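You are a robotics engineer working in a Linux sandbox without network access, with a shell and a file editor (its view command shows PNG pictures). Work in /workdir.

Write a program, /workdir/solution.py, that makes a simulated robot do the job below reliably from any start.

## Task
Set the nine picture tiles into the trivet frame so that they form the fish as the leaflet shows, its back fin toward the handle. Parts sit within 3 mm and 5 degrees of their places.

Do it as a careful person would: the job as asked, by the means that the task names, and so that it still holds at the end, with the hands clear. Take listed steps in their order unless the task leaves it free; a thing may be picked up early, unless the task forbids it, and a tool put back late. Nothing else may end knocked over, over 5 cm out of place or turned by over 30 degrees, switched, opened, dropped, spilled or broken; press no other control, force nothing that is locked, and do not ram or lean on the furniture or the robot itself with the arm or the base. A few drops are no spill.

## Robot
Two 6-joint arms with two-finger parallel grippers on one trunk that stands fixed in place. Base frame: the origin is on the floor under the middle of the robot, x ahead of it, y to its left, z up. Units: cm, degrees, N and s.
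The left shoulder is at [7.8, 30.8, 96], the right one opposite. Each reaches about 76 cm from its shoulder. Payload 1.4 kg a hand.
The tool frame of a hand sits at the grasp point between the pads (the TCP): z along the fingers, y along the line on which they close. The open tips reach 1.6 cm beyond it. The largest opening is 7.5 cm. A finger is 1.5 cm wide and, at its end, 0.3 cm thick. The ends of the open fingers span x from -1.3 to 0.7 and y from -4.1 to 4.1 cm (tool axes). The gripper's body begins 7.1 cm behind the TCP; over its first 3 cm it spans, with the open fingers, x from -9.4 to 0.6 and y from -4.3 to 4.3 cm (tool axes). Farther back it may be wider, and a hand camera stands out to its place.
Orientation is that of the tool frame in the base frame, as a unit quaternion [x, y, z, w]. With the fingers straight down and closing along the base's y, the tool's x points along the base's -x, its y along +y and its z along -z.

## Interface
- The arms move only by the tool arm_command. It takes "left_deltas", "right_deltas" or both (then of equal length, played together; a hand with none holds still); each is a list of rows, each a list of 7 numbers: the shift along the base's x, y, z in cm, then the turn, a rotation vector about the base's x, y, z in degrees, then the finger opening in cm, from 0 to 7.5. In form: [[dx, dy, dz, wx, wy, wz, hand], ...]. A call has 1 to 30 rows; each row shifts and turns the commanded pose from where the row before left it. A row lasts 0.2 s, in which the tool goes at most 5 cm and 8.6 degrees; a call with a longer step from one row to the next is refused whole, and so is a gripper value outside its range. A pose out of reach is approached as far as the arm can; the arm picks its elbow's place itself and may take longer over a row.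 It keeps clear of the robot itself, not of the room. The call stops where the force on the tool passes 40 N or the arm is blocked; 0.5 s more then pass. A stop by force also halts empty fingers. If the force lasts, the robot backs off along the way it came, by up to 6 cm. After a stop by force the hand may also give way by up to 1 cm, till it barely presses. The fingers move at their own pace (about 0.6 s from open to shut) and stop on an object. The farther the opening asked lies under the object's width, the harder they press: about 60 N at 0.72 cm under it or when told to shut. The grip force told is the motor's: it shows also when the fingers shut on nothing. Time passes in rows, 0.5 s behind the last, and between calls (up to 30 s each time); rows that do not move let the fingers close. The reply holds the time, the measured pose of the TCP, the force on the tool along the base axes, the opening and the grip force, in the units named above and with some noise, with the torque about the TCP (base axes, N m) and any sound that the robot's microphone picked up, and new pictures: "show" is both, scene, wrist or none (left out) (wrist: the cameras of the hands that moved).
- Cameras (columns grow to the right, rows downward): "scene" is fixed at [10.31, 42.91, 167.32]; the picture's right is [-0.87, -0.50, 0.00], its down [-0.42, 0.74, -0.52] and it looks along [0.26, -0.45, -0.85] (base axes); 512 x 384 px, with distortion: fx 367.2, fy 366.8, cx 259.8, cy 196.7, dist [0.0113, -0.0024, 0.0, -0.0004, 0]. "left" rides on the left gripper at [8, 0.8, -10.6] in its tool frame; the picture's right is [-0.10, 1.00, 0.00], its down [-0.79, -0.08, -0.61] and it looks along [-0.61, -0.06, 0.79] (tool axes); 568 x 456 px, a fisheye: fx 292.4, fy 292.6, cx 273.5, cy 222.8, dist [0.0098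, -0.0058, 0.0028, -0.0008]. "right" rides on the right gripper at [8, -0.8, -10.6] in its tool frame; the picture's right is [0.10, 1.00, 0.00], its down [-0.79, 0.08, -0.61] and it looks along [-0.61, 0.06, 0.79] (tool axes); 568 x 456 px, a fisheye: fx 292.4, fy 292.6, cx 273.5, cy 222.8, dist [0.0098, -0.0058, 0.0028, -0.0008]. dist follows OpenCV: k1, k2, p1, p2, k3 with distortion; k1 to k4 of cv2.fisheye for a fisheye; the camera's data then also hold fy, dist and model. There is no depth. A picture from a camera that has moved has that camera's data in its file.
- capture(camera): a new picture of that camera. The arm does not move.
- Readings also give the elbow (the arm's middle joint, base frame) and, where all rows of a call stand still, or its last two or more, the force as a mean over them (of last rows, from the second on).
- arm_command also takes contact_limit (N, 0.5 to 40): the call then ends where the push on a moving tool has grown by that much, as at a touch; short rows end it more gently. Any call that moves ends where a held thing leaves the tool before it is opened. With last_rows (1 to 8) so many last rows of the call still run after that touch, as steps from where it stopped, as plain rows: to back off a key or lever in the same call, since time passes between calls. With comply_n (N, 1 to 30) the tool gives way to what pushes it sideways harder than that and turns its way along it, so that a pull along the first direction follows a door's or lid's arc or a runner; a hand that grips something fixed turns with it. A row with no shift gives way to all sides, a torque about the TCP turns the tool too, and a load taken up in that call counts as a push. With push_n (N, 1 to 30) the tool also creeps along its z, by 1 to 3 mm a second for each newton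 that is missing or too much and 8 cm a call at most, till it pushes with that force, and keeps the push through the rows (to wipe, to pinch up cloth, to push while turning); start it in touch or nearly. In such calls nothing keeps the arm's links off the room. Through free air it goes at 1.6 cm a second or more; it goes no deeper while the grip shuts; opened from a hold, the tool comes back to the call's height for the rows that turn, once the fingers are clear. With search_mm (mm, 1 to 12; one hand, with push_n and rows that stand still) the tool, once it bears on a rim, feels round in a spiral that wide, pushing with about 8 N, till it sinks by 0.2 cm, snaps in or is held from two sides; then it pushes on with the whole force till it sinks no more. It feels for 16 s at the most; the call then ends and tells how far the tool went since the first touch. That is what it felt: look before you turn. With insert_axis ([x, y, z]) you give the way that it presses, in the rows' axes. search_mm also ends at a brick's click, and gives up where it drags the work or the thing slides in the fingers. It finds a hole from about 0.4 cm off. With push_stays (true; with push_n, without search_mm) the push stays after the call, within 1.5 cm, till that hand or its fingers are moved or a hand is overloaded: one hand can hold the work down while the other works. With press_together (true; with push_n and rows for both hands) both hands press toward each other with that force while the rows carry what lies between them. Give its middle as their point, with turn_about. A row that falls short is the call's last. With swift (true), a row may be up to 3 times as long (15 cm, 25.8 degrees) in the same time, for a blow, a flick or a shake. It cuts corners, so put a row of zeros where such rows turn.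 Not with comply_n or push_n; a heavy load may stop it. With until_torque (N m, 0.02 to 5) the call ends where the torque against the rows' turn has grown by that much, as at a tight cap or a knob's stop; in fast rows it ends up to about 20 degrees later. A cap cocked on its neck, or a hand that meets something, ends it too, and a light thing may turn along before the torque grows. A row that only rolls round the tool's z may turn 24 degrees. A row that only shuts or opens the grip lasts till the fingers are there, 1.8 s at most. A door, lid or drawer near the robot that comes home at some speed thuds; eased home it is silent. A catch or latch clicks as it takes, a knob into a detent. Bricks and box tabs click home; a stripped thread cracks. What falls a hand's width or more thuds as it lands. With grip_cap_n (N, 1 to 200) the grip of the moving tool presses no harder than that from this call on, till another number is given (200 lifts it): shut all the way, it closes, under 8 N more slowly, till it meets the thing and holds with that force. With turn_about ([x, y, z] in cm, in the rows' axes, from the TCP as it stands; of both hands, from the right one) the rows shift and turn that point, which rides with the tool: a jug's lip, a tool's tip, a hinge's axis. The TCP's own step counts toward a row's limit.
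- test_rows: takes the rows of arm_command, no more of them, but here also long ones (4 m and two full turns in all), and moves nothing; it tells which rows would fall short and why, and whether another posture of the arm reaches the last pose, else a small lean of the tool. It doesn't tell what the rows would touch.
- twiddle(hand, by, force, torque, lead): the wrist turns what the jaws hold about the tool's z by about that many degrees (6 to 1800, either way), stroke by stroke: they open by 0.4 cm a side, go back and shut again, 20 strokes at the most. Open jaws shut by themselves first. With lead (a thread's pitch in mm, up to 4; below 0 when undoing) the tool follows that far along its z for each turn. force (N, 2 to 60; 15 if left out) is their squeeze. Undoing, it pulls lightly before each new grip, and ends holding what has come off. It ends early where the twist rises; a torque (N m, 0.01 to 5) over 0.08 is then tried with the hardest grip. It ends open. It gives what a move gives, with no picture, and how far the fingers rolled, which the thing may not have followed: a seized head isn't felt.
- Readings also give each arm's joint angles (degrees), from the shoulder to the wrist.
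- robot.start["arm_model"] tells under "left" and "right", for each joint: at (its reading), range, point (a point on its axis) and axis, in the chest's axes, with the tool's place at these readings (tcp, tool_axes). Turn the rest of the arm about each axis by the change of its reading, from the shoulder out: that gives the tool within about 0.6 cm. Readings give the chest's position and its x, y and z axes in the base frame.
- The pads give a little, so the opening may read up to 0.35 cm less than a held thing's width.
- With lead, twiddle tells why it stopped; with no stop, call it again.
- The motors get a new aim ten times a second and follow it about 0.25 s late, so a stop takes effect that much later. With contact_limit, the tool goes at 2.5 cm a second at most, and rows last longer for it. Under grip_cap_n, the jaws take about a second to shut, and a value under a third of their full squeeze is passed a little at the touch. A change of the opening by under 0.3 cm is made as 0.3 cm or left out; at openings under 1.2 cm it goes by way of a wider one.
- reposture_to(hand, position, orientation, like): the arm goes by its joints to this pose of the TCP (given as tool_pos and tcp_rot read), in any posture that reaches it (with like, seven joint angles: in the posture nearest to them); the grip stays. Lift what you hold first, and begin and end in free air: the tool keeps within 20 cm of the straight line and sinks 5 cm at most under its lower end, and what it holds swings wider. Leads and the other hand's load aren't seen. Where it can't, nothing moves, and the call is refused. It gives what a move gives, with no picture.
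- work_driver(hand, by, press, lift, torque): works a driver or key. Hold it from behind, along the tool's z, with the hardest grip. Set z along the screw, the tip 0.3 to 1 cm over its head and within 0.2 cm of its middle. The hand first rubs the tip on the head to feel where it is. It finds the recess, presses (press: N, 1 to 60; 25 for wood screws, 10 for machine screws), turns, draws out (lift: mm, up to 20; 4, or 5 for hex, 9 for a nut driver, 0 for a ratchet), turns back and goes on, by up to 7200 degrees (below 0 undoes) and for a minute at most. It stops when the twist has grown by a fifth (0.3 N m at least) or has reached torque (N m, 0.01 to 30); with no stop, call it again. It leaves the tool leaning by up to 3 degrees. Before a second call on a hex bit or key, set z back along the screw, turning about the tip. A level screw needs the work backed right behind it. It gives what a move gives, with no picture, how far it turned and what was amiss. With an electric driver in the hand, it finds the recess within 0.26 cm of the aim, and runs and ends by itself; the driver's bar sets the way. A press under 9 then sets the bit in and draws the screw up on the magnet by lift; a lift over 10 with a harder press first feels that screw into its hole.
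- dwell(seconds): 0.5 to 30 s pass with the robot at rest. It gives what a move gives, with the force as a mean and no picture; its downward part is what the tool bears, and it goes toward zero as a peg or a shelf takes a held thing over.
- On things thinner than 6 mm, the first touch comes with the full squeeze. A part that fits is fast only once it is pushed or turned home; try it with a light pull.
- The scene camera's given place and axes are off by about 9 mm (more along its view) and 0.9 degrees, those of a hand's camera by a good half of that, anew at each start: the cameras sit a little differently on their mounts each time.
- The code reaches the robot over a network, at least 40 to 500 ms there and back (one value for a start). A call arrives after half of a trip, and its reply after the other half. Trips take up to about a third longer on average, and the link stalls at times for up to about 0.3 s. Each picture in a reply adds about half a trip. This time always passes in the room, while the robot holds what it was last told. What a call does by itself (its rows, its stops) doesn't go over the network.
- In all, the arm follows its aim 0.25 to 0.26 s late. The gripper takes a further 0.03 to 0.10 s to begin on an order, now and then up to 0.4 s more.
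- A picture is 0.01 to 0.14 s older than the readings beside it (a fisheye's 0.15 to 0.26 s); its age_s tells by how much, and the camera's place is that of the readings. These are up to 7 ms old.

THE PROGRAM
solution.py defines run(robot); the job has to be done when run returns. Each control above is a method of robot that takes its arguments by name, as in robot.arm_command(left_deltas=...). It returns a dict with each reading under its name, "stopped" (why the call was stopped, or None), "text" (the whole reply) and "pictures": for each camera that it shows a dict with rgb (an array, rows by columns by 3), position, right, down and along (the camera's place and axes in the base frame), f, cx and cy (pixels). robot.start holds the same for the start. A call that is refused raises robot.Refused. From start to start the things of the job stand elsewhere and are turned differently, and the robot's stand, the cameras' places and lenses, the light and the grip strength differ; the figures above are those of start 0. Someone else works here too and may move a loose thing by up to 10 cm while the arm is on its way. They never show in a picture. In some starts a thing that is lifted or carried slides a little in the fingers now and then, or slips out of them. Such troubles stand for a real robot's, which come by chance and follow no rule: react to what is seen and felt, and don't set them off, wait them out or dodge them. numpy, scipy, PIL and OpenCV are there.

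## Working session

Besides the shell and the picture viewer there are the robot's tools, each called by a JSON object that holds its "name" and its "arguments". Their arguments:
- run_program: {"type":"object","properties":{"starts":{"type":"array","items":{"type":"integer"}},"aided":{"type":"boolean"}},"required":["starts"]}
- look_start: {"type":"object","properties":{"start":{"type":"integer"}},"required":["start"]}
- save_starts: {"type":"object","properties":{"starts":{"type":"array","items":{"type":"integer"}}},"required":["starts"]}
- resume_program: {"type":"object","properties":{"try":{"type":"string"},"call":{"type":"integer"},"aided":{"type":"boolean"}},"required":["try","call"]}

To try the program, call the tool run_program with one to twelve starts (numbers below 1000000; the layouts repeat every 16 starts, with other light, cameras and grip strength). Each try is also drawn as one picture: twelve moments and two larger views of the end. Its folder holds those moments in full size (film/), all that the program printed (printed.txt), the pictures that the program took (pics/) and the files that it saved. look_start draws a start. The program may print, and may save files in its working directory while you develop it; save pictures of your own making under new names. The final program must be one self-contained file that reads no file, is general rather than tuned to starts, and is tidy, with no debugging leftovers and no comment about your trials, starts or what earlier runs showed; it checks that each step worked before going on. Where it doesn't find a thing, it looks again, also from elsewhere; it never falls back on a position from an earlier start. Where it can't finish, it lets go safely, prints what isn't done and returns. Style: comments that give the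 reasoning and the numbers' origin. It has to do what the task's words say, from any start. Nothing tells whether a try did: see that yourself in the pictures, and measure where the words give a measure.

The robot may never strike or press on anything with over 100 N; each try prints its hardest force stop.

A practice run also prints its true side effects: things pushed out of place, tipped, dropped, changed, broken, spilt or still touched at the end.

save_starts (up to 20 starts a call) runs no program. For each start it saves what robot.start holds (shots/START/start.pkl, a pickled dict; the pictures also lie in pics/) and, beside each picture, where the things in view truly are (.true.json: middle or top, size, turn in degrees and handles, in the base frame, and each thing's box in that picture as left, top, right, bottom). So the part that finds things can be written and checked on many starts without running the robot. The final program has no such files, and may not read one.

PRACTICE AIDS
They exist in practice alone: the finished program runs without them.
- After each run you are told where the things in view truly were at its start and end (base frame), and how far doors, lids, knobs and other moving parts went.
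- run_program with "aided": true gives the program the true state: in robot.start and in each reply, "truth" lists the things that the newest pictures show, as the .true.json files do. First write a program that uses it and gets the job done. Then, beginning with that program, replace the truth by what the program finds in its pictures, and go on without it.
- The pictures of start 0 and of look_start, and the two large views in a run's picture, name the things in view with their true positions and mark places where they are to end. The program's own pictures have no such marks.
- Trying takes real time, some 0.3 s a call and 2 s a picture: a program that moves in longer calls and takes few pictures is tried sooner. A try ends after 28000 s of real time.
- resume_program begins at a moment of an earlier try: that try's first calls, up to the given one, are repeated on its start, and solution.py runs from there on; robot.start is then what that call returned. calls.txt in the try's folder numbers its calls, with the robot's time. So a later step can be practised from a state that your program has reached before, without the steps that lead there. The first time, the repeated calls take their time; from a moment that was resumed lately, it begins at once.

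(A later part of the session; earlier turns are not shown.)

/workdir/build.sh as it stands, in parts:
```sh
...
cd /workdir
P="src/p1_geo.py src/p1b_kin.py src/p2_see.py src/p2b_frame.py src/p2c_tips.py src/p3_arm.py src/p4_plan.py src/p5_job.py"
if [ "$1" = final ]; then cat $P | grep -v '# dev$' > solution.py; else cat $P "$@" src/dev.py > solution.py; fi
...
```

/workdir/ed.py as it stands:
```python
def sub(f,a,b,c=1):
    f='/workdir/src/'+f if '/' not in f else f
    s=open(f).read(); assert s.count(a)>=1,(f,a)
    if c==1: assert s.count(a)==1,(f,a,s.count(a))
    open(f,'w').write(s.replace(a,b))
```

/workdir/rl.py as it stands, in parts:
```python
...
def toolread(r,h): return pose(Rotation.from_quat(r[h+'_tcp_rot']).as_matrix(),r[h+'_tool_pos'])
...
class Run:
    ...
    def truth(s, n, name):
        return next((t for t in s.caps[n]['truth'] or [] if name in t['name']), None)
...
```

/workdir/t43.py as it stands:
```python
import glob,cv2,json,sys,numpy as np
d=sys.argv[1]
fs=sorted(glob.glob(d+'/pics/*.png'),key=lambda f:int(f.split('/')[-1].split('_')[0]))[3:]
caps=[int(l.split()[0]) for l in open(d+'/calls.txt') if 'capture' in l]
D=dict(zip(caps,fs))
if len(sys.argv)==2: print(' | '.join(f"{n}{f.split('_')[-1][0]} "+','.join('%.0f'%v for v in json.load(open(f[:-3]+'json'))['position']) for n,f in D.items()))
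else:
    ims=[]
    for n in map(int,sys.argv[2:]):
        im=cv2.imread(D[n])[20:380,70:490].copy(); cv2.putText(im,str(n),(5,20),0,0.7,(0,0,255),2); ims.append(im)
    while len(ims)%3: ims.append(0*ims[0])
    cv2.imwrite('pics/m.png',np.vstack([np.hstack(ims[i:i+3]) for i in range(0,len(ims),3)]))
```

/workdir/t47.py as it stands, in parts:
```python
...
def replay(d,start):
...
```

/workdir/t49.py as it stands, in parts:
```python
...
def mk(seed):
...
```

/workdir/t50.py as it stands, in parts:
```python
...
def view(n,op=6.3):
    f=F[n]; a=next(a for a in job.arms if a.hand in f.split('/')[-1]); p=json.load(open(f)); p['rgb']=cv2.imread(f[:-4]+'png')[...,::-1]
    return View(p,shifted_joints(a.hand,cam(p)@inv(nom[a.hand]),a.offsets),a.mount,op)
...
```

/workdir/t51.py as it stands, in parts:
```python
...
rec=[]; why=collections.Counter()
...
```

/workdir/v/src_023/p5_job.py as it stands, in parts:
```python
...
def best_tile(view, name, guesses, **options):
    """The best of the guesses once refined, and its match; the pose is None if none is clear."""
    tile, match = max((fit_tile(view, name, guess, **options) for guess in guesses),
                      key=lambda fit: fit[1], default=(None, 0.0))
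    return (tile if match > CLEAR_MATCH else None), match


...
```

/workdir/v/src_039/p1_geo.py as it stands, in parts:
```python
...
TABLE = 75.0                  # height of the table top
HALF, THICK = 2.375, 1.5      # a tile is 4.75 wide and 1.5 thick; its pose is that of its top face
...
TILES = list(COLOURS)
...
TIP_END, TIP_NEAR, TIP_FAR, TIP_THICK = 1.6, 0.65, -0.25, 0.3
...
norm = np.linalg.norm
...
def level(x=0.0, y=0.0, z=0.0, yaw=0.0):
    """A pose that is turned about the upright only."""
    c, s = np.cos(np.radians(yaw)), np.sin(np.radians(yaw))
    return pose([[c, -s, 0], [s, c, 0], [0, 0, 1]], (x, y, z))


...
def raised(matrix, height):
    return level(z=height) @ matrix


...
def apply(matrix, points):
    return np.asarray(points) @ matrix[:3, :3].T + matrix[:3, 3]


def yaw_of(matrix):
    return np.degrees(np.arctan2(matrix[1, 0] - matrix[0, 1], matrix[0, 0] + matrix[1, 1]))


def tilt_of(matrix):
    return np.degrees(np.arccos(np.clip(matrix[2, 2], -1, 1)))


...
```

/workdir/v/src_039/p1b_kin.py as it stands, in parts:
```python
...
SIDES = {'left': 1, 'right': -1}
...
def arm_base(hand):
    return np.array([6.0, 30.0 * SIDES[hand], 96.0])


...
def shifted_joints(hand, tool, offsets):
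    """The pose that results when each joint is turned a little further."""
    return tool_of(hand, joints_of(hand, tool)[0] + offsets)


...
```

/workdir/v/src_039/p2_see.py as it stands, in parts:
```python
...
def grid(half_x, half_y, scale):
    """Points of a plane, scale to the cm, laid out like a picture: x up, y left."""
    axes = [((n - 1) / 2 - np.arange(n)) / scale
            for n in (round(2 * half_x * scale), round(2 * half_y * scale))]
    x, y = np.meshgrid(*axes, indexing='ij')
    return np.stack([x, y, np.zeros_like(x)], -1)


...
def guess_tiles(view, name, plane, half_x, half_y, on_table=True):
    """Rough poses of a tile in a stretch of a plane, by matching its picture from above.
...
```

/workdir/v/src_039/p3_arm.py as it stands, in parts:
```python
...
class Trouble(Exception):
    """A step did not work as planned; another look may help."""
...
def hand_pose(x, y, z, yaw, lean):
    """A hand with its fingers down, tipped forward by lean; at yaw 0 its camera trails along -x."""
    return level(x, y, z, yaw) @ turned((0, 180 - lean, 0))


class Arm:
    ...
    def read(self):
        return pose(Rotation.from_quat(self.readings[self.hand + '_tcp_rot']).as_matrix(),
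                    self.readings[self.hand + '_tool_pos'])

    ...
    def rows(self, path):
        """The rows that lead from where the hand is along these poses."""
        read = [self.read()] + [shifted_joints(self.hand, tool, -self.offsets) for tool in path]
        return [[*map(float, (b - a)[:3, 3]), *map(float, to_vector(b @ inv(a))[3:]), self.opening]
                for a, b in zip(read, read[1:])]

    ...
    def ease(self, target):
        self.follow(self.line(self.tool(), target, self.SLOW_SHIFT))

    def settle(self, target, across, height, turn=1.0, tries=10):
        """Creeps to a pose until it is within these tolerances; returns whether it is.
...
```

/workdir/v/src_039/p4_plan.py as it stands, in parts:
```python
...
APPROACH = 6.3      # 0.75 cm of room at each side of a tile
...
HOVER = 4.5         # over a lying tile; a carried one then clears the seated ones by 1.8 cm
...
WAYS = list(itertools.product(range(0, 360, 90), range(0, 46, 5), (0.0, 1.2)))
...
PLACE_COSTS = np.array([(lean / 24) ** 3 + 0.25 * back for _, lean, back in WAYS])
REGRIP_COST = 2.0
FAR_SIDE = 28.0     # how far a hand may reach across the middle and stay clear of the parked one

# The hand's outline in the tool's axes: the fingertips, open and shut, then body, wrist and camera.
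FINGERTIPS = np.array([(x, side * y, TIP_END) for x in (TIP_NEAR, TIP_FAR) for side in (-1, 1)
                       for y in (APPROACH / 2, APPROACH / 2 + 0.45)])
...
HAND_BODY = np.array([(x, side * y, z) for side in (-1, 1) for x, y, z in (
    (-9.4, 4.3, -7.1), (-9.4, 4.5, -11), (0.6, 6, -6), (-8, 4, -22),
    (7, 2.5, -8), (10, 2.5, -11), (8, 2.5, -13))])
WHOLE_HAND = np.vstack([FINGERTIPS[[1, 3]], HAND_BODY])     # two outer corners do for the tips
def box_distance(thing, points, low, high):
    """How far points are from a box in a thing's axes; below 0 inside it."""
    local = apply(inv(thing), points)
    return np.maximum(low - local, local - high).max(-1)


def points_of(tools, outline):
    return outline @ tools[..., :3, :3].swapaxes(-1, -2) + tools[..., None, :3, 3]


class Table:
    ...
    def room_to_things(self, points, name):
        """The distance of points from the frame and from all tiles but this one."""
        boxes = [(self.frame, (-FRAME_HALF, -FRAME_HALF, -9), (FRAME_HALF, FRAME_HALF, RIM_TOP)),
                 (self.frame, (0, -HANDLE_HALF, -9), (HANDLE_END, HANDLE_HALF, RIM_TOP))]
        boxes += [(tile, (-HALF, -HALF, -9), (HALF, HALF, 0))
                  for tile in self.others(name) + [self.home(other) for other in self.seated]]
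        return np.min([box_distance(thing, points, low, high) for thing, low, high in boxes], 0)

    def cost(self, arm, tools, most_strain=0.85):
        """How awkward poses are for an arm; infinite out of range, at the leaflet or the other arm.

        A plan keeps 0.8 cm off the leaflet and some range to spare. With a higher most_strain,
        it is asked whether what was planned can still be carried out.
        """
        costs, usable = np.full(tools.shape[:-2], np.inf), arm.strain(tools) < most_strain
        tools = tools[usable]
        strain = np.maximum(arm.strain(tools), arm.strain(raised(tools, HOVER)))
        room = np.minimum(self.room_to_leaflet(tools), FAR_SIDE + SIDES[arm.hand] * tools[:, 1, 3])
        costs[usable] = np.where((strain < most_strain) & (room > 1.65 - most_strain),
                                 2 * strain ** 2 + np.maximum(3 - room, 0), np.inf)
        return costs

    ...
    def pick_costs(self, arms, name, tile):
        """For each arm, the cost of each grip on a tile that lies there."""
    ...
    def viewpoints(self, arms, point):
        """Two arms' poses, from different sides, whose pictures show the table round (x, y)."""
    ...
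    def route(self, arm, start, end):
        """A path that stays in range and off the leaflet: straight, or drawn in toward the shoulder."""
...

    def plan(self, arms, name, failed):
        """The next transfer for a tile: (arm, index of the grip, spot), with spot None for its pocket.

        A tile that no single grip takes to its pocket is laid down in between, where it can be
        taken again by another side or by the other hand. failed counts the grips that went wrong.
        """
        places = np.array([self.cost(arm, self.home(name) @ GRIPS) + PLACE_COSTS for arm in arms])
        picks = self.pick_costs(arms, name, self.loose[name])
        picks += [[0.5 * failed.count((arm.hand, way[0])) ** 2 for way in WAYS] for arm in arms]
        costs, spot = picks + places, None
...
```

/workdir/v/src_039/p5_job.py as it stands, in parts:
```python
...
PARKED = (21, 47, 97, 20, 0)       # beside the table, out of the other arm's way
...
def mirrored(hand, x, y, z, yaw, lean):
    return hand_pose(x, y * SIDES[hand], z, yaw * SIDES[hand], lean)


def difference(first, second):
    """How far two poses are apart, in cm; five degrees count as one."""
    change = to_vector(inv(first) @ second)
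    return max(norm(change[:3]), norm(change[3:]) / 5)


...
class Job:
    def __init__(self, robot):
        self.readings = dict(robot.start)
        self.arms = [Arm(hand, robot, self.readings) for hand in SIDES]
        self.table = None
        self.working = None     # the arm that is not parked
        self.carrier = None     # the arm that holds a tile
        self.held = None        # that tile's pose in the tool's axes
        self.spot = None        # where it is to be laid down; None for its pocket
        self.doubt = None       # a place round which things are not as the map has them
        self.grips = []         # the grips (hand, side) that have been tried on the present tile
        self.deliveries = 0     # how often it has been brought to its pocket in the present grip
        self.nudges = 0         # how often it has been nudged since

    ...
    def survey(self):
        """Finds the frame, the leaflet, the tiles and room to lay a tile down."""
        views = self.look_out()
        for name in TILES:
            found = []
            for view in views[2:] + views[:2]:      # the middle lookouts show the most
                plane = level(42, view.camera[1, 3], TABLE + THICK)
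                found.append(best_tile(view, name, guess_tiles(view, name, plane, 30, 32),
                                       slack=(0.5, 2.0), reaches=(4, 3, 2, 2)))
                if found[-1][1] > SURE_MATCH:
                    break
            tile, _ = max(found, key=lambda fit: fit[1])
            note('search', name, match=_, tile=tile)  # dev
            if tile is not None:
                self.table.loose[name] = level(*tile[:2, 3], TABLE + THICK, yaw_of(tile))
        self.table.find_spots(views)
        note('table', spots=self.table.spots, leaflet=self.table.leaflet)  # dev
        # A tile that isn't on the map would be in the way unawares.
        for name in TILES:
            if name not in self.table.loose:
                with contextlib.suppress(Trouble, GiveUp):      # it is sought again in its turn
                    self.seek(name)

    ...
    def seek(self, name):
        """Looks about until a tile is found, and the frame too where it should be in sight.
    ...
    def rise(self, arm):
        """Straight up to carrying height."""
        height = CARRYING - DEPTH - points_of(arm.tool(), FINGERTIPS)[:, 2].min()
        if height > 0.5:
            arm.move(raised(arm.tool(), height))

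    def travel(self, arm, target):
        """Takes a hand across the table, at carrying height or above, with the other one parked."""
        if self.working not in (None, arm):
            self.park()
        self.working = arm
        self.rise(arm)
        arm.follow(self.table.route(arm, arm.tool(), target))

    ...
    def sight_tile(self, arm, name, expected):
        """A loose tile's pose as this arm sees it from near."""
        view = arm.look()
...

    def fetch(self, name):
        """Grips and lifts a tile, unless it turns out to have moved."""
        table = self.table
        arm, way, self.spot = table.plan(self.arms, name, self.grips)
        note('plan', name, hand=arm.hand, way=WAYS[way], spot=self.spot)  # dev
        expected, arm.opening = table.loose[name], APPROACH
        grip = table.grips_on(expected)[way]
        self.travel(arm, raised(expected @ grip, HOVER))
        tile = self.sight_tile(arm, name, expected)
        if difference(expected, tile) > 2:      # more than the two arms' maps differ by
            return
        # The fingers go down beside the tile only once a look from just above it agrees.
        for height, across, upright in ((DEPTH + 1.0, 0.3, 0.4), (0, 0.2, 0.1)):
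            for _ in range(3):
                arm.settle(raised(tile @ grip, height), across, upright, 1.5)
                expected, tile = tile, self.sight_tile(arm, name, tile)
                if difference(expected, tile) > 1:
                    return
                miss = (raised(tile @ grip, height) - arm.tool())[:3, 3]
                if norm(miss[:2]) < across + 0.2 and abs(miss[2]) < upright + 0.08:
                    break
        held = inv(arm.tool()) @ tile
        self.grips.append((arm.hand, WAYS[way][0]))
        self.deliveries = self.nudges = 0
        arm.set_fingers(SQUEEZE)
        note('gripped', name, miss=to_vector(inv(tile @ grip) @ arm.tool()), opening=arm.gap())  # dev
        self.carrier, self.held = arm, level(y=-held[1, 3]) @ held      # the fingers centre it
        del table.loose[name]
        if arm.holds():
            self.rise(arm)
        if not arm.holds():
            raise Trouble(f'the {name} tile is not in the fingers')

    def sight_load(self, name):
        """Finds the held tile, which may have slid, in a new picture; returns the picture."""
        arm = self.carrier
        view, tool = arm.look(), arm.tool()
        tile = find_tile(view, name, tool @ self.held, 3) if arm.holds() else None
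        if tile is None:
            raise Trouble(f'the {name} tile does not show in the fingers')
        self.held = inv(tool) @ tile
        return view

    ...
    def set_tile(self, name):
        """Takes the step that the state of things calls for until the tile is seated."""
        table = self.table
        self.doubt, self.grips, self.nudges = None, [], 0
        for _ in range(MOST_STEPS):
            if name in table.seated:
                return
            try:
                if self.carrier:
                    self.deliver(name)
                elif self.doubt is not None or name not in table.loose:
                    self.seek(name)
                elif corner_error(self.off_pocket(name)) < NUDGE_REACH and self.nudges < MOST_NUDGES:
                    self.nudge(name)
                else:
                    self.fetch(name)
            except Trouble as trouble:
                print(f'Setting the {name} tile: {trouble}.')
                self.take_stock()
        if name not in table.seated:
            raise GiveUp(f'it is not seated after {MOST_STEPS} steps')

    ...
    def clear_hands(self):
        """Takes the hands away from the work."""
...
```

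View /workdir/pics/k.png

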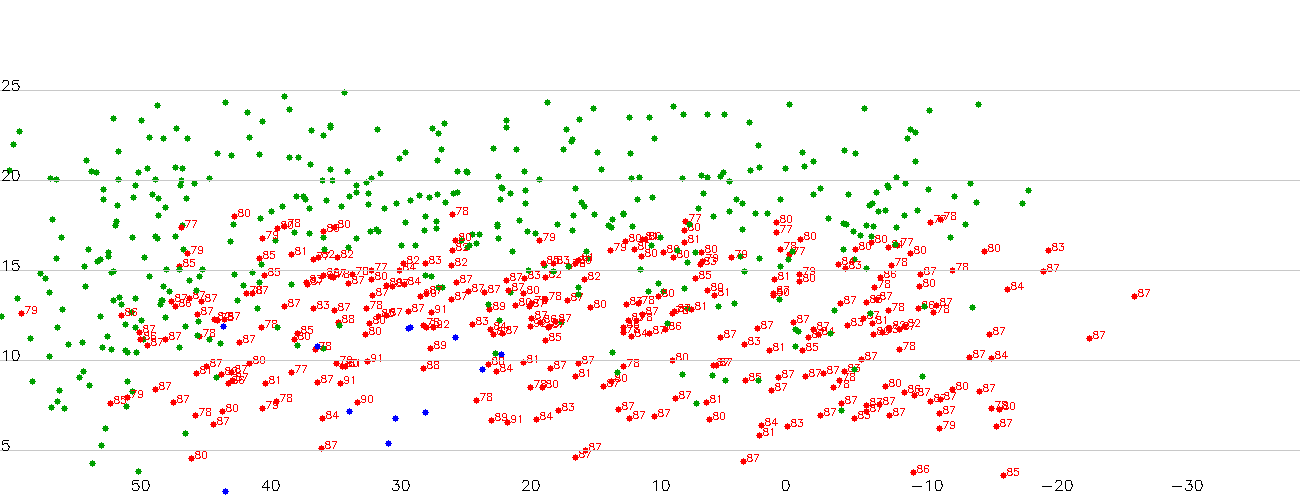

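```bash
cd /workdir && export OMP_NUM_THREADS=1 OPENBLAS_NUM_THREADS=1; cat > t52.py <<'EOF'
from t51 import *
poses=[];lab=[]
for x,y,yaw,lean,z in rec:
    for h in range(77,93):
        poses.append(hand_pose(x,y,h,yaw,lean)); lab.append(z is not None and h<=z)
poses=np.array(poses); lab=np.array(lab)
P=points_of(poses,WHOLE_HAND)
res=[]
for X in np.arange(16,21,0.5):
    for Z in np.arange(84,90,0.5):
        for Y in (46,48,50,52,99):
            hit=((P[...,0]<X)&(P[...,2]<Z)&(abs(P[...,1])<Y)).any(1)
            res.append(((lab&~hit).sum(),(~lab&hit).sum(),X,Z,Y))
print(lab.sum(),len(lab))
for w in (1,3,10,30): print(w,min(res,key=lambda r:w*r[0]+r[1]))
_,_,X,Z,Y=min(res,key=lambda r:10*r[0]+r[1])
hit=((P[...,0]<X)&(P[...,2]<Z)&(abs(P[...,1])<Y)).any(1)
for i in sorted(set(np.where(lab&~hit)[0]//16)):
    hs=[77+k for k in range(16) if (lab&~hit)[16*i+k]]
    if rec[i][0]>20: print(np.round(rec[i],1),hs)
EOF
python3 t52.py
```

```text
2301 11200
1 (np.int64(593), np.int64(319), np.float64(18.0), np.float64(84.5), 46)
3 (np.int64(267), np.int64(833), np.float64(19.0), np.float64(85.5), 46)
10 (np.int64(127), np.int64(1706), np.float64(19.0), np.float64(88.0), 46)
30 (np.int64(25), np.int64(3167), np.float64(20.0), np.float64(89.5), 46)
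[ 20.8  30.3 339.8  20.   90. ] [83, 84, 85, 86, 87, 88, 89, 90]
[ 21.8  -2.8 196.5  30.   78. ] [78]
[ 22.7  44.1 157.8   0.   82. ] [81, 82]
[ 24.7   2.7 218.1   0.   81. ] [81]
[ 22.2  29.7 114.1   0.   83. ] [82, 83]
[ 22.5   3.2 185.1   0.   81. ] [81]
[ 23.2   5.7 212.2  20.   79. ] [79]
[25.  37.4 25.3 20.  88. ] [83, 84, 85, 86, 87, 88]
[ 21.5  -4.9 174.7   0.   82. ] [81, 82]
[ 23.5   2.  188.7   0.   81. ] [81]
[ 21.5  -0.6 218.8   0.   84. ] [82, 83, 84]
[ 22.8  -4.9 186.5  10.   80. ] [80]
[20.  36.8 26.9 20.  93. ] [90, 91, 92]
[ 23.5  44.4 137.2  20.   79. ] [79]
[ 23.   16.8 222.   20.   80. ] [79, 80]
[ 24.4  -1.8 244.2   0.   81. ] [81]
[ 23.1 -12.4 197.8  10.   80. ] [80]
[ 22.9  -2.9 226.7   0.   83. ] [82, 83]
[20.1 30.1  4.8  0.  91. ] [82, 83, 84, 85, 86, 87, 88, 89, 90, 91]
[ 21.1  21.1 222.5   0.   85. ] [82, 83, 84, 85]
[ 23.3  43.8 116.2  30.   77. ] [77]
[22.7 29.9  8.2  0.  85. ] [80, 81, 82, 83, 84, 85]
[ 20.1  31.  128.1   0.   93. ] [90, 91, 92]
[ 20.2  49.  297.   10.   79. ] [77, 78, 79]
[ 21.6 -13.2 185.1   0.   82. ] [81, 82]
[ 21.5  -5.2 184.8  20.   79. ] [79]
```

```bash
cd /workdir && export OMP_NUM_THREADS=1 OPENBLAS_NUM_THREADS=1; grep -n "FAR_SIDE\|self.grips" src/*.py; python3 - <<'EOF'
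from ed import sub
sub('p4_plan.py', """FAR_SIDE = 28.0     # how far a hand may reach across the middle and stay clear of the parked one
""", """FAR_SIDE = 28.0     # how far a hand may reach across the middle and stay clear of the parked one
# The robot's own stand, as test_rows tells it to a cm or so: a hand is stopped short of this box.
STAND = (-99, -47, 0), (19, 47, 86)
""")
sub('p4_plan.py', """        costs[usable] = np.where((strain < most_strain) & (room > 1.65 - most_strain),
                                 2 * strain ** 2 + np.maximum(3 - room, 0), np.inf)
""", """        in_stand = -box_distance(np.eye(4), points_of(tools, WHOLE_HAND), *STAND).min(-1)
        awkward = 2 * strain ** 2 + np.maximum(3 - room, 0) + 2 * np.maximum(in_stand, 0)
        costs[usable] = np.where((strain < most_strain) & (room > 1.65 - most_strain), awkward, np.inf)
""")
sub('p5_job.py', """        self.grips.append((arm.hand, WAYS[way][0]))
        self.deliveries""", """        self.deliveries""")
sub('p5_job.py', """        arm, way, self.spot = table.plan(self.arms, name, self.grips)
""", """        arm, way, self.spot = table.plan(self.arms, name, self.grips)
        self.grips.append((arm.hand, WAYS[way][0]))     # it counts even if the hand doesn't get there
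""")
EOF
./build.sh final; diff v/final_040.py solution.py; awk 'length>105' solution.py
(python3 t39.py 0 60 > /tmp/a.txt &  python3 t39.py 60 120 > /tmp/b.txt; wait); cat /tmp/a.txt /tmp/b.txt
```

```text
src/p4_plan.py:19:FAR_SIDE = 28.0     # how far a hand may reach across the middle and stay clear of the parked one
src/p4_plan.py:82:        room = np.minimum(self.room_to_leaflet(tools), FAR_SIDE + SIDES[arm.hand] * tools[:, 1, 3])
src/p4_plan.py:98:        tools = tile @ self.grips_on(tile)
src/p5_job.py:69:        self.grips = []         # the grips (hand, side) that have been tried on the present tile
src/p5_job.py:250:        arm, way, self.spot = table.plan(self.arms, name, self.grips)
src/p5_job.py:269:        self.grips.append((arm.hand, WAYS[way][0]))
src/p5_job.py:383:            self.grips.pop()        # this one served
src/p5_job.py:464:        self.doubt, self.grips, self.nudges = None, [], 0
1623 solution.py
915a916,917
> # The robot's own stand, as test_rows tells it to a cm or so: a hand is stopped short of this box.
> STAND = (-99, -47, 0), (19, 47, 86)
979,980c981,983
<         costs[usable] = np.where((strain < most_strain) & (room > 1.65 - most_strain),
<                                  2 * strain ** 2 + np.maximum(3 - room, 0), np.inf)
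---
>         in_stand = -box_distance(np.eye(4), points_of(tools, WHOLE_HAND), *STAND).min(-1)
>         awkward = 2 * strain ** 2 + np.maximum(3 - room, 0) + 2 * np.maximum(in_stand, 0)
>         costs[usable] = np.where((strain < most_strain) & (room > 1.65 - most_strain), awkward, np.inf)
1332a1336
>         self.grips.append((arm.hand, WAYS[way][0]))     # it counts even if the hand doesn't get there
1350d1353
<         self.grips.append((arm.hand, WAYS[way][0]))
25 yellow no hand can ta [75.9 20.8] -30 shoulder 68.8 leaflet [12.  32.3] near 26.3 frame [51. -3.]
43 yellow no hand can ta [74.1 23.8] -39 shoulder 66.6 leaflet [-0.1 31.5] near 23.8 frame [51. -3.]
49 blue no hand can ta [71.5 12.3] -155 shoulder 66.4 leaflet [ 2.7 26.7] near 30.2 frame [46. -8.]
bad 3 of 60 regrips 2.316666666666667 390.2277936935425
bad 0 of 60 regrips 2.5 416.01203775405884
```

```bash
cd /workdir && export OMP_NUM_THREADS=1 OPENBLAS_NUM_THREADS=1; cp solution.py v/final_045.py; cp -r src v/src_045; python3 - <<'EOF'
import pickle,numpy as np
lay=pickle.load(open('layouts.pkl','rb'))
for i,L in enumerate(lay):
    d=sorted([(round(min(np.hypot(t['centre'][0]-7.8,t['centre'][1]-s*30.8) for s in (1,-1)),1),n,t['centre'][:2]) for n,t in L['tiles'].items()])[::-1]
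    f=np.array(L['frame'][:2])
    print(i,f,d[:3],'max dx',round(max(t['centre'][0]-f[0] for t in L['tiles'].values()),1))
EOF
```

```text
0 [47.8 -8. ] [(np.float64(64.4), 'blue', [68.8, 10.1]), (np.float64(53.0), 'yellow', [54.9, 6.4]), (np.float64(49.0), 'teal', [56.1, -22.5])] max dx 21.0
1 [42.8 -3. ] [(np.float64(46.4), 'yellow', [50.4, 12.3]), (np.float64(46.1), 'pink', [51.8, -17.2]), (np.float64(41.8), 'green', [49.6, -29.6])] max dx 9.0
2 [47.8 -8. ] [(np.float64(59.6), 'yellow', [65.5, 15.7]), (np.float64(49.4), 'green', [56.6, -23.0]), (np.float64(48.4), 'red', [56.2, 31.1])] max dx 17.7
3 [47.8 -3. ] [(np.float64(59.0), 'yellow', [66.0, 21.4]), (np.float64(50.0), 'green', [57.8, -31.4]), (np.float64(41.5), 'teal', [49.1, -27.2])] max dx 18.2
4 [37.8 12. ] [(np.float64(45.7), 'green', [46.3, -6.1]), (np.float64(45.4), 'teal', [51.1, -17.2]), (np.float64(40.0), 'yellow', [47.8, 31.3])] max dx 13.3
5 [47.8  2. ] [(np.float64(52.1), 'green', [58.3, -18.0]), (np.float64(51.5), 'teal', [59.1, -26.3]), (np.float64(48.6), 'yellow', [56.1, 25.7])] max dx 11.3
6 [47.8  2. ] [(np.float64(54.0), 'green', [61.0, -21.7]), (np.float64(52.0), 'yellow', [59.4, 24.7]), (np.float64(42.8), 'blue', [50.3, 25.6])] max dx 13.2
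7 [47.8 -8. ] [(np.float64(54.0), 'yellow', [56.9, 8.4]), (np.float64(46.9), 'green', [54.7, -28.8]), (np.float64(42.0), 'red', [45.9, 13.1])] max dx 9.1
8 [52.8 -3. ] [(np.float64(55.8), 'green', [63.6, -30.2]), (np.float64(53.4), 'yellow', [60.5, 22.0]), (np.float64(47.7), 'grey', [55.5, -30.1])] max dx 10.8
9 [47.8  7. ] [(np.float64(55.5), 'green', [62.6, -21.8]), (np.float64(51.1), 'yellow', [58.2, 22.3]), (np.float64(50.9), 'orange', [58.7, 32.3])] max dx 14.8
10 [42.8 -8. ] [(np.float64(50.5), 'orange', [51.7, 5.9]), (np.float64(46.3), 'yellow', [52.5, 18.6]), (np.float64(42.2), 'green', [49.5, -24.5])] max dx 9.7
11 [42.8  7. ] [(np.float64(50.1), 'green', [53.2, -9.5]), (np.float64(47.4), 'yellow', [54.8, 24.4]), (np.float64(46.7), 'pink', [52.5, -17.2])] max dx 12.0
12 [42.8 -3. ] [(np.float64(48.7), 'yellow', [54.1, 15.8]), (np.float64(47.6), 'green', [54.8, -23.1]), (np.float64(42.7), 'orange', [45.9, 11.6])] max dx 12.0
13 [52.8 -3. ] [(np.float64(59.1), 'yellow', [65.1, 16.2]), (np.float64(53.3), 'green', [59.4, -17.3]), (np.float64(47.6), 'purple', [55.2, -26.6])] max dx 12.3
14 [42.8  7. ] [(np.float64(51.8), 'red', [59.6, 28.6]), (np.float64(48.8), 'green', [52.4, -11.0]), (np.float64(42.6), 'yellow', [49.5, 22.2])] max dx 16.8
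15 [47.8 -3. ] [(np.float64(54.1), 'green', [60.0, -16.7]), (np.float64(51.5), 'yellow', [57.2, 16.4]), (np.float64(50.9), 'grey', [58.6, -27.3])] max dx 12.2
```

```bash
cd /workdir && export OMP_NUM_THREADS=1 OPENBLAS_NUM_THREADS=1; cat build.sh; cat src/dev.py; cat src/x_drop2.py | head -30; cat brief.py | head -40; python3 - <<'EOF'
from ed import sub
sub('p4_plan.py', """REGRIP_COST = 2.0
""", """REGRIP_COST = 2.0
# Ways to set the shut fingertips on a tile. With its camera to the side, a hand reaches 6 cm further.
PRESSES = np.array([hand_pose(0, 0, 0, yaw, lean) @ level(0, 0, -TIP_END, roll)
                    for yaw in range(0, 360, 15) for lean in range(0, 51, 5) for roll in (-90, 0, 90)])
""")
sub('p4_plan.py', """    def plan(self, arms, name, failed):
""", """    def plan_slide(self, arms, name):
        \"\"\"For a tile that no hand can grip: (arm, its pose on the tile, a shift to where one can).\"\"\"
        tile, best = self.loose[name], (np.inf, None)
        tools = level(*tile[:3, 3]) @ PRESSES
        outline = apply(raised(tile, -THICK), grid(HALF + 0.5, HALF + 0.5, 1).reshape(-1, 3))
        for yaw, distance in itertools.product(range(0, 360, 20), (4, 7)):
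            shift = apply(level(yaw=yaw), (distance, 0, 0))
            swept = outline + np.linspace(0.3, 1, 5)[:, None, None] * shift
            ends = np.array([tools, level(*shift) @ tools])
            body = points_of(ends, HAND_BODY)
            room = np.minimum(self.room_to_things(body, name), body[..., 2] - TABLE).min((0, 2))
            costs = np.array([self.cost(arm, ends).sum(0) + np.maximum(3 - room, 0) for arm in arms])
            costs += self.pick_costs(arms, name, level(*shift) @ tile).min()
            costs[:, room < 1.2] = np.inf
            if self.room_to_things(swept, name).min() > 0.3 and costs.min() < best[0]:
                arm, way = np.unravel_index(costs.argmin(), costs.shape)
                best = costs.min(), (arms[arm], tools[way], shift)
        if best[1] is None:
            raise Trouble(f'no hand can reach the {name} tile')
        return best[1]

    def plan(self, arms, name, failed):
""")
sub('p5_job.py', """    def sight_load(self, name):
""", """    def slide(self, name):
        \"\"\"Draws a tile that no hand can grip over the table, with the fingertips on its top.\"\"\"
        arm, tool, shift = self.table.plan_slide(self.arms, name)
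        expected, arm.opening = self.table.loose[name], APPROACH
        self.travel(arm, raised(tool, HOVER))
        tile = self.sight_tile(arm, name, expected)
        if difference(expected, tile) > 2:
            return
        tool = level(*(tile - expected)[:3, 3]) @ tool
        arm.opening = 0.0
        arm.settle(raised(tool, 1.5), 0.3, 0.3, 2.0)
        arm.ease(raised(tool, -0.5))    # the soft arm makes a few N of that
        arm.ease(level(*shift) @ arm.tool())
        self.rise(arm)
        self.doubt = arm.tool()

    def sight_load(self, name):
""")
EOF
cat > src/x_slide.py <<'EOF'
def run(robot):
    job = Job(robot)
    job.survey()
    T = job.table
    name = max(TILES, key=lambda n: min(norm(T.loose[n][:2, 3] - arm_base(h)[:2]) for h in SIDES))
    plan = T.plan_slide
    def outward(arms, name):
        arm, tool, shift = plan(arms, name)
        away = (T.loose[name][:3, 3] - arm_base(arm.hand)) * (1, 1, 0)
        shift = away / norm(away) * 5
        tools = level(*T.loose[name][:3, 3]) @ PRESSES
        ends = np.array([tools, level(*shift) @ tools])
        body = points_of(ends, HAND_BODY)
        room = np.minimum(T.room_to_things(body, name), body[..., 2] - TABLE).min((0, 2))
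        c = T.cost(arm, ends).sum(0) + np.maximum(3 - room, 0); c[room < 1.2] = np.inf
        print('outward', c.min(), tilt_of(tools[c.argmin()]), room[c.argmin()])
        return arm, tools[c.argmin()], shift
    for k in range(2):
        T.plan_slide = outward if k == 0 else plan
        print('before', T.loose[name][:3, 3], yaw_of(T.loose[name]), np.isfinite(T.pick_costs(job.arms, name, T.loose[name])).sum())
        try: job.slide(name)
        except Trouble as t: print(t)
        job.seek(name)
        print('after', T.loose[name][:3, 3], yaw_of(T.loose[name]))
    job.clear_hands()
EOF
./build.sh src/x_slide.py
```

```text
#!/bin/bash
# dev build by default; "final" strips the dev lines; extra files are appended before the logger
cd /workdir
P="src/p1_geo.py src/p1b_kin.py src/p2_see.py src/p2b_frame.py src/p2c_tips.py src/p3_arm.py src/p4_plan.py src/p5_job.py"
if [ "$1" = final ]; then cat $P | grep -v '# dev$' > solution.py; else cat $P "$@" src/dev.py > solution.py; fi
python -m py_compile solution.py && wc -l solution.py

import pickle, time, traceback
LOG = []
def note(kind, name='', **data):
    LOG.append(dict(kind=kind, name=name, **data))
class Spy:
    def __init__(s, robot):
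        s.robot, s.start, s.Refused, s.n = robot, robot.start, robot.Refused, 0
        s.keep('start', {}, robot.start)
    def keep(s, call, args, r):
        e = {k: v for k, v in r.items() if k != 'pictures'}
        e['pictures'] = {c: {k: v for k, v in p.items() if k != 'rgb'} for c, p in r.get('pictures', {}).items()}
        LOG.append(dict(kind='call', call=call, args=args, reply=e, n=s.n, cpu=time.process_time()))
    def __getattr__(s, call):
        def f(**args):
            r = getattr(s.robot, call)(**args); s.n += 1; s.keep(call, args, r); return r
        return f
_run = run
def run(robot):
    try: _run(Spy(robot))
    except Exception: print(traceback.format_exc()[-700:])
    finally: pickle.dump(LOG, open('log.pkl', 'wb'))


# dev: tiles are lost on the way, near or over the frame
import time
RNG = np.random.default_rng(time.time_ns() % 2 ** 32); DONE = set(); NOW = [None]
_insert = Job.insert
def insert(self, name):
    if name in DONE or RNG.random() < 0.2: DONE.add(name); return _insert(self, name)
    DONE.add(name); arm = self.carrier
    target = self.table.frame @ raised(pocket(name), CARRYING - TABLE - SEATED_TOP) @ inv(self.held)
    self.rise(arm); path = self.table.route(arm, arm.tool(), target)
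    near = [k for k, t in enumerate(path) if self.table.off_centre(t @ self.held) < 14]
    k = max(int(RNG.choice(near)) - 1, 0); rows = arm.rows(path)[:k + 4]
    for r in rows[k:]: r[6] = 5.6
    arm.send(rows); arm.set_fingers(SQUEEZE)
    note('dropped', name)
    raise Trouble('dropped for a test')
Job.insert = insert
# the story of a run: plans, grips, placements, with the truth of the present tile
from rl import *
import sys
R=Run(sys.argv[1]); a,b=(int(sys.argv[2]),int(sys.argv[3])) if len(sys.argv)>3 else (0,9999)
n=0; cur=None; last=None
def P(m): return None if m is None else np.r_[m[:3,3],yaw_of(m),tilt_of(m)].round(1)
for e in R.L:
    if e['kind']=='call':
        n=e['n']
        if a<=n<=b and e['reply'].get('stopped'): print(n,'STOP',e['reply']['stopped'][:80])
        continue
    if not a<=n<=b: continue
    k=e['kind']
    if k=='plan': cur=e['name']; print(n,'plan',cur,e['hand'],e['way'],P(e['spot']))
    elif k in('dropped',): print(n,k,e['name'])
    elif k=='nudge': print(n,k,e['name'],e['hand'],e['way'],P(e['edge']),round(e['out'],2))
    elif k=='placed': print(n,k,e['name'],e['offset'],e['sits'],e['why'])
    elif k=='frame' and e['fit'] is None: print(n,'no frame',e['agree'],e['found'])
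    elif k=='tile' and e['name']==cur and (e['tile'] is None or difference(e['tile'],e['expected'])>1 or e['match']<0.6):
        t=R.truth(n,cur); print(n,'  tile',cur,round(e['match'],2),P(e['tile']),'true',t and (t['centre'],t['yaw']+90,t['tilt']))
1729 solution.py
```

{"name": "run_program", "arguments": {"starts": [0], "aided": true}}

```text
start 0: the program ran to its end; ended at 97 s after 48 calls; force stops 0; side effects: none; picture: runs/045_start0/film.png
truly, at the start (base frame, cm): teal picture tile middle [56.1, -22.5, 75.7], turned -172.0 degrees; yellow picture tile middle [54.9, 6.4, 75.7], turned -72.0 degrees; blue picture tile middle [68.8, 10.1, 75.7], turned -88.0 degrees; pink picture tile middle [41.9, -28.4, 75.7], turned 59.0 degrees; orange picture tile middle [53.8, 17.8, 75.7], turned 157.0 degrees; green picture tile middle [54.8, -41.8, 75.7], turned -77.0 degrees; purple picture tile middle [32.4, -20.7, 75.7], turned 77.0 degrees; red picture tile middle [51.0, 30.2, 75.7], turned -61.0 degrees; grey picture tile middle [45.3, -37.8, 75.7], turned 55.0 degrees; mould yoke middle [41.5, 47.0, 77.3], turned 0.0 degrees; mould yoke middle [48.0, 47.0, 77.3], turned 0.0 degrees; clamp bar middle [34.0, 65.0, 75.8], turned -90.0 degrees; plaster mould half middle [57.1, 47.0, 80.2], turned 90.0 degrees
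truly, at the end (base frame, cm): teal picture tile middle [56.1, -22.5, 75.7], turned -172.0 degrees; yellow picture tile middle [54.9, 6.4, 75.7], turned -72.0 degrees; blue picture tile middle [67.6, 14.8, 75.7], turned -86.0 degrees; pink picture tile middle [41.9, -28.4, 75.7], turned 59.0 degrees; orange picture tile middle [53.8, 17.8, 75.7], turned 157.0 degrees; green picture tile middle [54.8, -41.8, 75.7], turned -77.0 degrees; purple picture tile middle [32.4, -20.7, 75.7], turned 77.0 degrees; red picture tile middle [51.0, 30.2, 75.7], turned -61.0 degrees; grey picture tile middle [45.3, -37.8, 75.7], turned 55.0 degrees; mould yoke middle [41.5, 47.0, 77.3], turned 0.0 degrees; mould yoke middle [48.0, 47.0, 77.3], turned 0.0 degrees; plaster mould half middle [57.1, 47.0, 80.2], turned 90.0 degrees
truly, parts that move: spares box back clip turns from 0 (shut) to 120 (open) degrees: 0 at the start, 0 to 0 on the way, 0 at the end
before [68.94258042  9.92290121 76.5       ] 1.7960107072677862 2
outward 1.569482505387254 130.0 1.788919174903839
after [70.51837986 10.55983431 76.5       ] 5.374858449163318
before [70.51837986 10.55983431 76.5       ] 5.374858449163318 0
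after [67.85978818 15.59291217 76.5       ] 4.419595433713916
```

```bash
cd /workdir && export OMP_NUM_THREADS=1 OPENBLAS_NUM_THREADS=1; cat > t53.py <<'EOF'
from rl import *
import sys
R=Run(sys.argv[1]); name=sys.argv[2]; a=int(sys.argv[3]); b=int(sys.argv[4]) if len(sys.argv)>4 else 9999
for e in R.L:
    if e['kind']=='call' and a<=e['n']<=b:
        r=e['reply']
        if e['call']=='arm_command':
            k=list(e['args'])[0]; h=k.split('_')[0]; rows=np.array(e['args'][k])
            T=shifted_joints(h,toolread(r,h),R.offsets[h])
            print(e['n'],h,len(rows),rows[:,:3].sum(0),'tip',apply(T,(0,0,TIP_END)),'tilt %.0f'%(180-tilt_of(T)),'F',r[h+'_ft_force'],'op',r[h+'_opening'],r['stopped'] or '')
        elif e['call']=='capture':
            t=R.truth(e['n'],name); print(e['n'],'pic',t and (t['centre'],t['yaw'],t['tilt']))
EOF
python3 t53.py runs/045_start0 blue 22; python3 t43.py runs/045_start0
```

```text
22 pic ([68.8, 10.1, 75.7], -88.0, 0)
23 right 11 [-17.24 -32.76  -0.34] tip [ 20.17 -46.75  95.31] tilt 1 F [-0.6, 1.5, -1.5] op 7.49 
24 left 24 [ 46.31 -37.28 -14.86] tip [68.57  9.71 81.18] tilt 50 F [-5.8, 1.3, 1.3] op 6.3 
26 pic ([68.8, 10.1, 75.7], -88.0, 0)
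27 left 5 [ 0.42  1.06 -2.39] tip [68.89 10.78 78.68] tilt 50 F [2.0, -0.9, -0.5] op 0.0 
28 left 4 [ 0.1   0.09 -2.1 ] tip [69.35 10.6  77.39] tilt 51 F [-6.7, 1.5, 3.8] op 0.0 
29 left 9 [ 4.71 -1.67 -0.02] tip [74.03  9.38 77.09] tilt 51 F [-7.1, 2.0, 2.2] op 0.0 
30 left 2 [ 0.02 -0.01  6.01] tip [73.72  9.56 81.73] tilt 50 F [-0.3, 0.4, -1.7] op 0.0 
31 left 1 [ 0.   -0.    1.32] tip [73.57  9.51 82.67] tilt 49 F [1.6, 0.4, -0.5] op 0.0 
32 left 26 [-9.04  3.27  6.67] tip [64.17 13.06 90.26] tilt 45 F [-2.1, 0.9, -0.4] op 0.0 
34 pic ([70.3, 9.5, 75.7], -86.0, 0)
35 left 23 [ 6.15 -1.99 -9.29] tip [70.55 10.57 81.19] tilt 40 F [-6.2, 2.7, 0.2] op 6.3 
37 pic ([70.3, 9.5, 75.7], -86.0, 0)
38 left 4 [-0.11 -0.09 -2.28] tip [70.64 10.58 79.03] tilt 40 F [0.1, -0.2, 1.0] op 0.0 
39 left 1 [-0.14 -0.08 -0.26] tip [70.62 10.54 78.86] tilt 40 F [0.8, -0.1, 0.0] op 0.0 
40 left 4 [-0.18 -0.07 -2.2 ] tip [70.72 10.32 77.44] tilt 41 F [2.5, -1.0, 1.0] op 0.0 
41 left 12 [-3.33  6.24 -0.03] tip [67.67 15.98 77.4 ] tilt 42 F [2.1, -1.2, -0.2] op 0.0 
42 left 2 [ 0.02 -0.01  5.33] tip [66.44 16.32 80.95] tilt 40 F [1.6, -1.3, -0.6] op 0.0 
43 left 1 [ 0.01 -0.    1.66] tip [66.51 16.29 82.47] tilt 40 F [0.5, 0.1, -1.6] op 0.0 
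44 left 18 [-9.33  3.29  6.69] tip [57.18 19.97 89.65] tilt 44 F [6.2, 0.1, 0.3] op 0.0 
47 pic ([67.6, 14.8, 75.7], -86.0, 0)
48 left 13 [-34.94  28.13   5.95] tip [21.14 47.14 95.5 ] tilt 1 F [0.5, -1.2, 0.7] op 0.0 
5l 19,28,109 | 8l 27,27,105 | 12l 27,20,102 | 16r 19,-28,109 | 19r 27,-27,104 | 22r 27,-20,102 | 26l 64,20,90 | 34l 51,16,93 | 37l 67,20,91 | 47l 44,24,93
```

View /workdir/runs/045_start0/film.png

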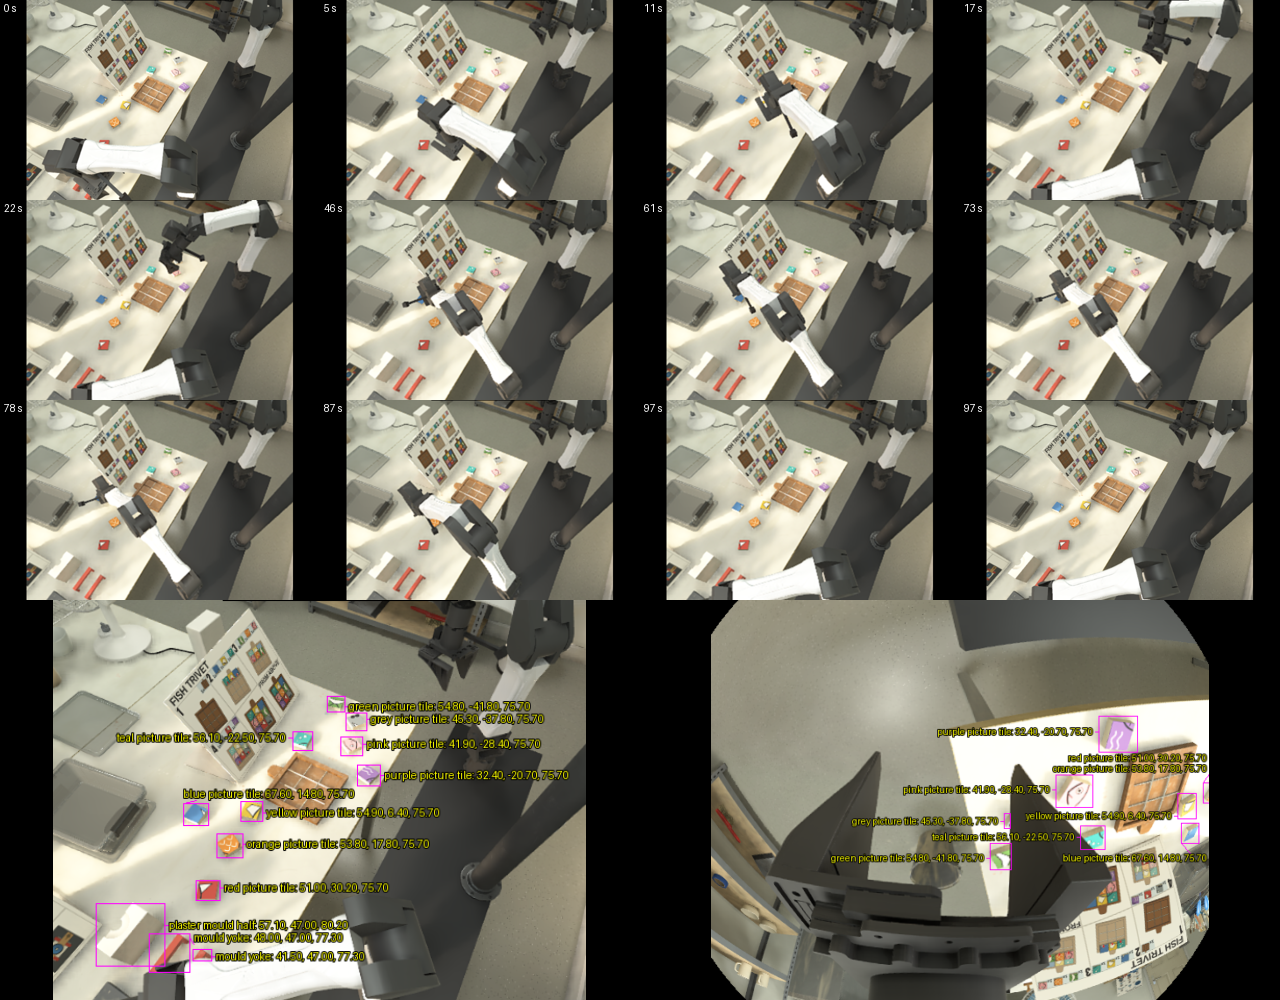

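```bash
cd /workdir && export OMP_NUM_THREADS=1 OPENBLAS_NUM_THREADS=1; python3 - <<'EOF'
from ed import sub
import re
s=open('src/p4_plan.py').read()
a=s.index('    def plan_slide'); b=s.index('    def plan(self')
s=s[:a]+'''    def plan_slide(self, arms, name):
        """For a tile that no hand can grip: (arm, its pose on the tile, a shift to where one can)."""
        tile, least, plan = self.loose[name], np.inf, None
        tools = level(*tile[:3, 3]) @ PRESSES
        underside = apply(raised(tile, -THICK), grid(HALF + 0.5, HALF + 0.5, 1).reshape(-1, 3))
        for yaw, distance in itertools.product(range(0, 360, 20), (4, 7, 10)):
            shift = apply(level(yaw=yaw), (distance, 0, 0))
            swept = underside + np.linspace(0.2, 1, 5)[:, None, None] * shift
            if self.room_to_things(swept, name).min() < 0.3:
                continue
            along = np.array([level(*share * shift) @ tools for share in (0, 0.5, 1)])
            body = points_of(along, HAND_BODY)
            room = np.minimum(self.room_to_things(body, name), body[..., 2] - TABLE).min((0, 2))
            costs = (np.array([self.cost(arm, along).max(0) for arm in arms]) + 0.1 * distance
                     + np.where(room > 1.2, np.maximum(3 - room, 0), np.inf)
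                     + self.pick_costs(arms, name, level(*shift) @ tile).min())
            if costs.min() < least:
                arm, way = np.unravel_index(costs.argmin(), costs.shape)
                least, plan = costs.min(), (arms[arm], tools[way], shift)
        if plan is None:
            raise Trouble(f'no hand can reach the {name} tile')
        return plan

'''+s[b:]
open('src/p4_plan.py','w').write(s)
sub('p5_job.py', """        arm.ease(raised(tool, -0.5))    # the soft arm makes a few N of that
        arm.ease(level(*shift) @ arm.tool())
        self.rise(arm)
        self.doubt = arm.tool()
""", """        arm.ease(raised(tool, -0.7))    # the soft arm makes a push of a few N of that
        arm.ease(level(*shift) @ arm.tool())
        self.rise(arm)
        self.doubt = arm.tool()     # the tile may not have followed all the way
""")
sub('p5_job.py', """                else:
                    self.fetch(name)
""", """                elif np.isfinite(table.pick_costs(self.arms, name, table.loose[name])).any():
                    self.fetch(name)
                else:
                    self.slide(name)
""")
sub('p5_job.py', """                plane = level(42, view.camera[1, 3], TABLE + THICK)
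                found.append(best_tile(view, name, guess_tiles(view, name, plane, 30, 32),
""", """                plane = level(self.table.frame[0, 3] + 4, view.camera[1, 3], TABLE + THICK)
                found.append(best_tile(view, name, guess_tiles(view, name, plane, 28, 32),
""")
EOF
./build.sh final; cat > t54.py <<'EOF'
# slide plans for moved tiles that no grip reaches
import t49
from t49 import *
def outward(seed):
    T,arms,n,old=mk(seed); rng=np.random.default_rng(seed)
    h=min(SIDES,key=lambda h:norm(T.loose[n][:2,3]-arm_base(h)[:2]))
    sq=[(x,y,-0.5) for x in (-HALF,0,HALF) for y in (-HALF,0,HALF)]
    for _ in range(50):
        a=np.radians(rng.uniform(-25,10))*SIDES[h]; r=rng.uniform(65,75)
        new=level(7.8+r*np.cos(a),30.8*SIDES[h]+r*np.sin(a),TABLE+THICK,rng.uniform(0,360)); P=apply(new,sq)
        if T.room_to_things(P,n).min()>0.5 and box_distance(T.leaflet,P,(0,-21,-9),(99,21,9)).min()>1.5:
            T.loose[n]=new; return T,arms,n,r
    return None
res=[]
for s in range(int(sys.argv[1]),int(sys.argv[2])):
    o=outward(s)
    if o is None: continue
    T,arms,n,r=o
    if np.isfinite(T.pick_costs(arms,n,T.loose[n])).any(): res.append((r,'grip')); continue
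    t0=time.time()
    try:
        arm,tool,shift=T.plan_slide(arms,n); dt=time.time()-t0
        T.route(arm,mirrored(arm.hand,*PARKED),raised(tool,HOVER))
        T.loose[n]=level(*shift)@T.loose[n]; v=list(T.viewpoints(arms,T.loose[n][:2,3])); T.route(v[0][0],raised(level(*shift)@tool,HOVER),v[0][1])
        T.plan(arms,n,[]); res.append((r,'slide'))
    except Trouble as e: res.append((r,str(e)[:14]))
import collections
for lo in range(65,75): print(lo,dict(collections.Counter(w for r,w in res if lo<=r<lo+1)))
print(dt)
EOF
python3 t54.py 0 150 > /tmp/a.txt & 
cat > t55.py <<'EOF'
from t47 import *
import re
for d in sorted(glob.glob('runs/04[01]_start7*')):
    st=int(d.split('start')[1]); L=pickle.load(open('layouts.pkl','rb'))[st%16]
    job=replay(d,717); T=job.table
    print(st,[round(norm(T.loose[n][:2,3]-L['tiles'][n]['centre'][:2]),1) if n in T.loose else None for n in TILES],max(abs((yaw_of(T.loose[n])-L['tiles'][n]['yaw']-90+180)%360-180) for n in T.loose).round(1),flush=True)
EOF
python3 t55.py | sed 's/np.float64//g'; wait; cat /tmp/a.txt
```

```text
1667 solution.py
704 [(1.0), (0.8), (0.7), (1.1), (0.7), (1.1), (1.4), (0.7), (1.1)] 1.9
705 [(1.1), (0.5), (0.4), (1.0), (0.7), (1.2), (0.9), (0.7), (1.2)] 1.6
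706 [(2.4), (1.9), (1.6), (2.3), (1.1), (2.5), (1.9), (1.4), (2.9)] 1.9
would seek yellow
707 [(0.8), None, (1.4), (0.6), (2.3), (0.9), (1.1), (1.9), (0.6)] 2.1
708 [(0.7), (1.2), (1.0), (0.6), (1.0), (0.6), (0.5), (1.1), (0.5)] 0.8
709 [(1.0), (1.0), (0.9), (0.7), (0.6), (0.9), (0.6), (0.9), (0.9)] 0.9
710 [(0.3), (0.6), (0.8), (0.2), (0.7), (0.4), (0.6), (0.8), (0.4)] 1.1
711 [(1.5), (1.2), (1.2), (1.0), (0.9), (1.6), (0.9), (1.2), (1.4)] 3.4
712 [(2.0), (2.1), (1.8), (1.9), (1.8), (2.1), (1.7), (1.9), (2.0)] 1.2
713 [(0.8), (2.0), (1.5), (1.1), (2.1), (1.6), (0.9), (1.7), (1.2)] 2.2
714 [(1.2), (0.9), (0.7), (1.2), (1.0), (1.2), (0.8), (0.4), (0.9)] 0.7
715 [(0.3), (1.2), (1.3), (0.6), (1.1), (0.5), (0.5), (1.2), (0.7)] 1.2
716 [(0.9), (0.5), (0.6), (0.7), (0.4), (1.2), (0.4), (0.3), (0.6)] 2.3
717 [(1.1), (1.2), (1.2), (1.1), (1.0), (1.2), (1.3), (1.1), (1.1)] 1.0
718 [(1.4), (0.7), (1.2), (0.8), (1.0), (1.2), (1.3), (1.1), (1.2)] 1.0
719 [(0.6), (0.2), (0.3), (0.5), (0.5), (0.6), (0.8), (0.2), (0.6)] 1.4
65 {'grip': 7, 'slide': 6}
66 {'slide': 7}
67 {'slide': 11, 'no hand can re': 1}
68 {'slide': 9, 'no hand can re': 2}
69 {'slide': 14, 'no hand can re': 4}
70 {'slide': 17, 'no hand can re': 2}
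71 {'no hand can re': 15, 'slide': 1}
72 {'no hand can re': 11}
73 {'no hand can re': 20}
74 {'no hand can re': 16}
2.355257987976074
```

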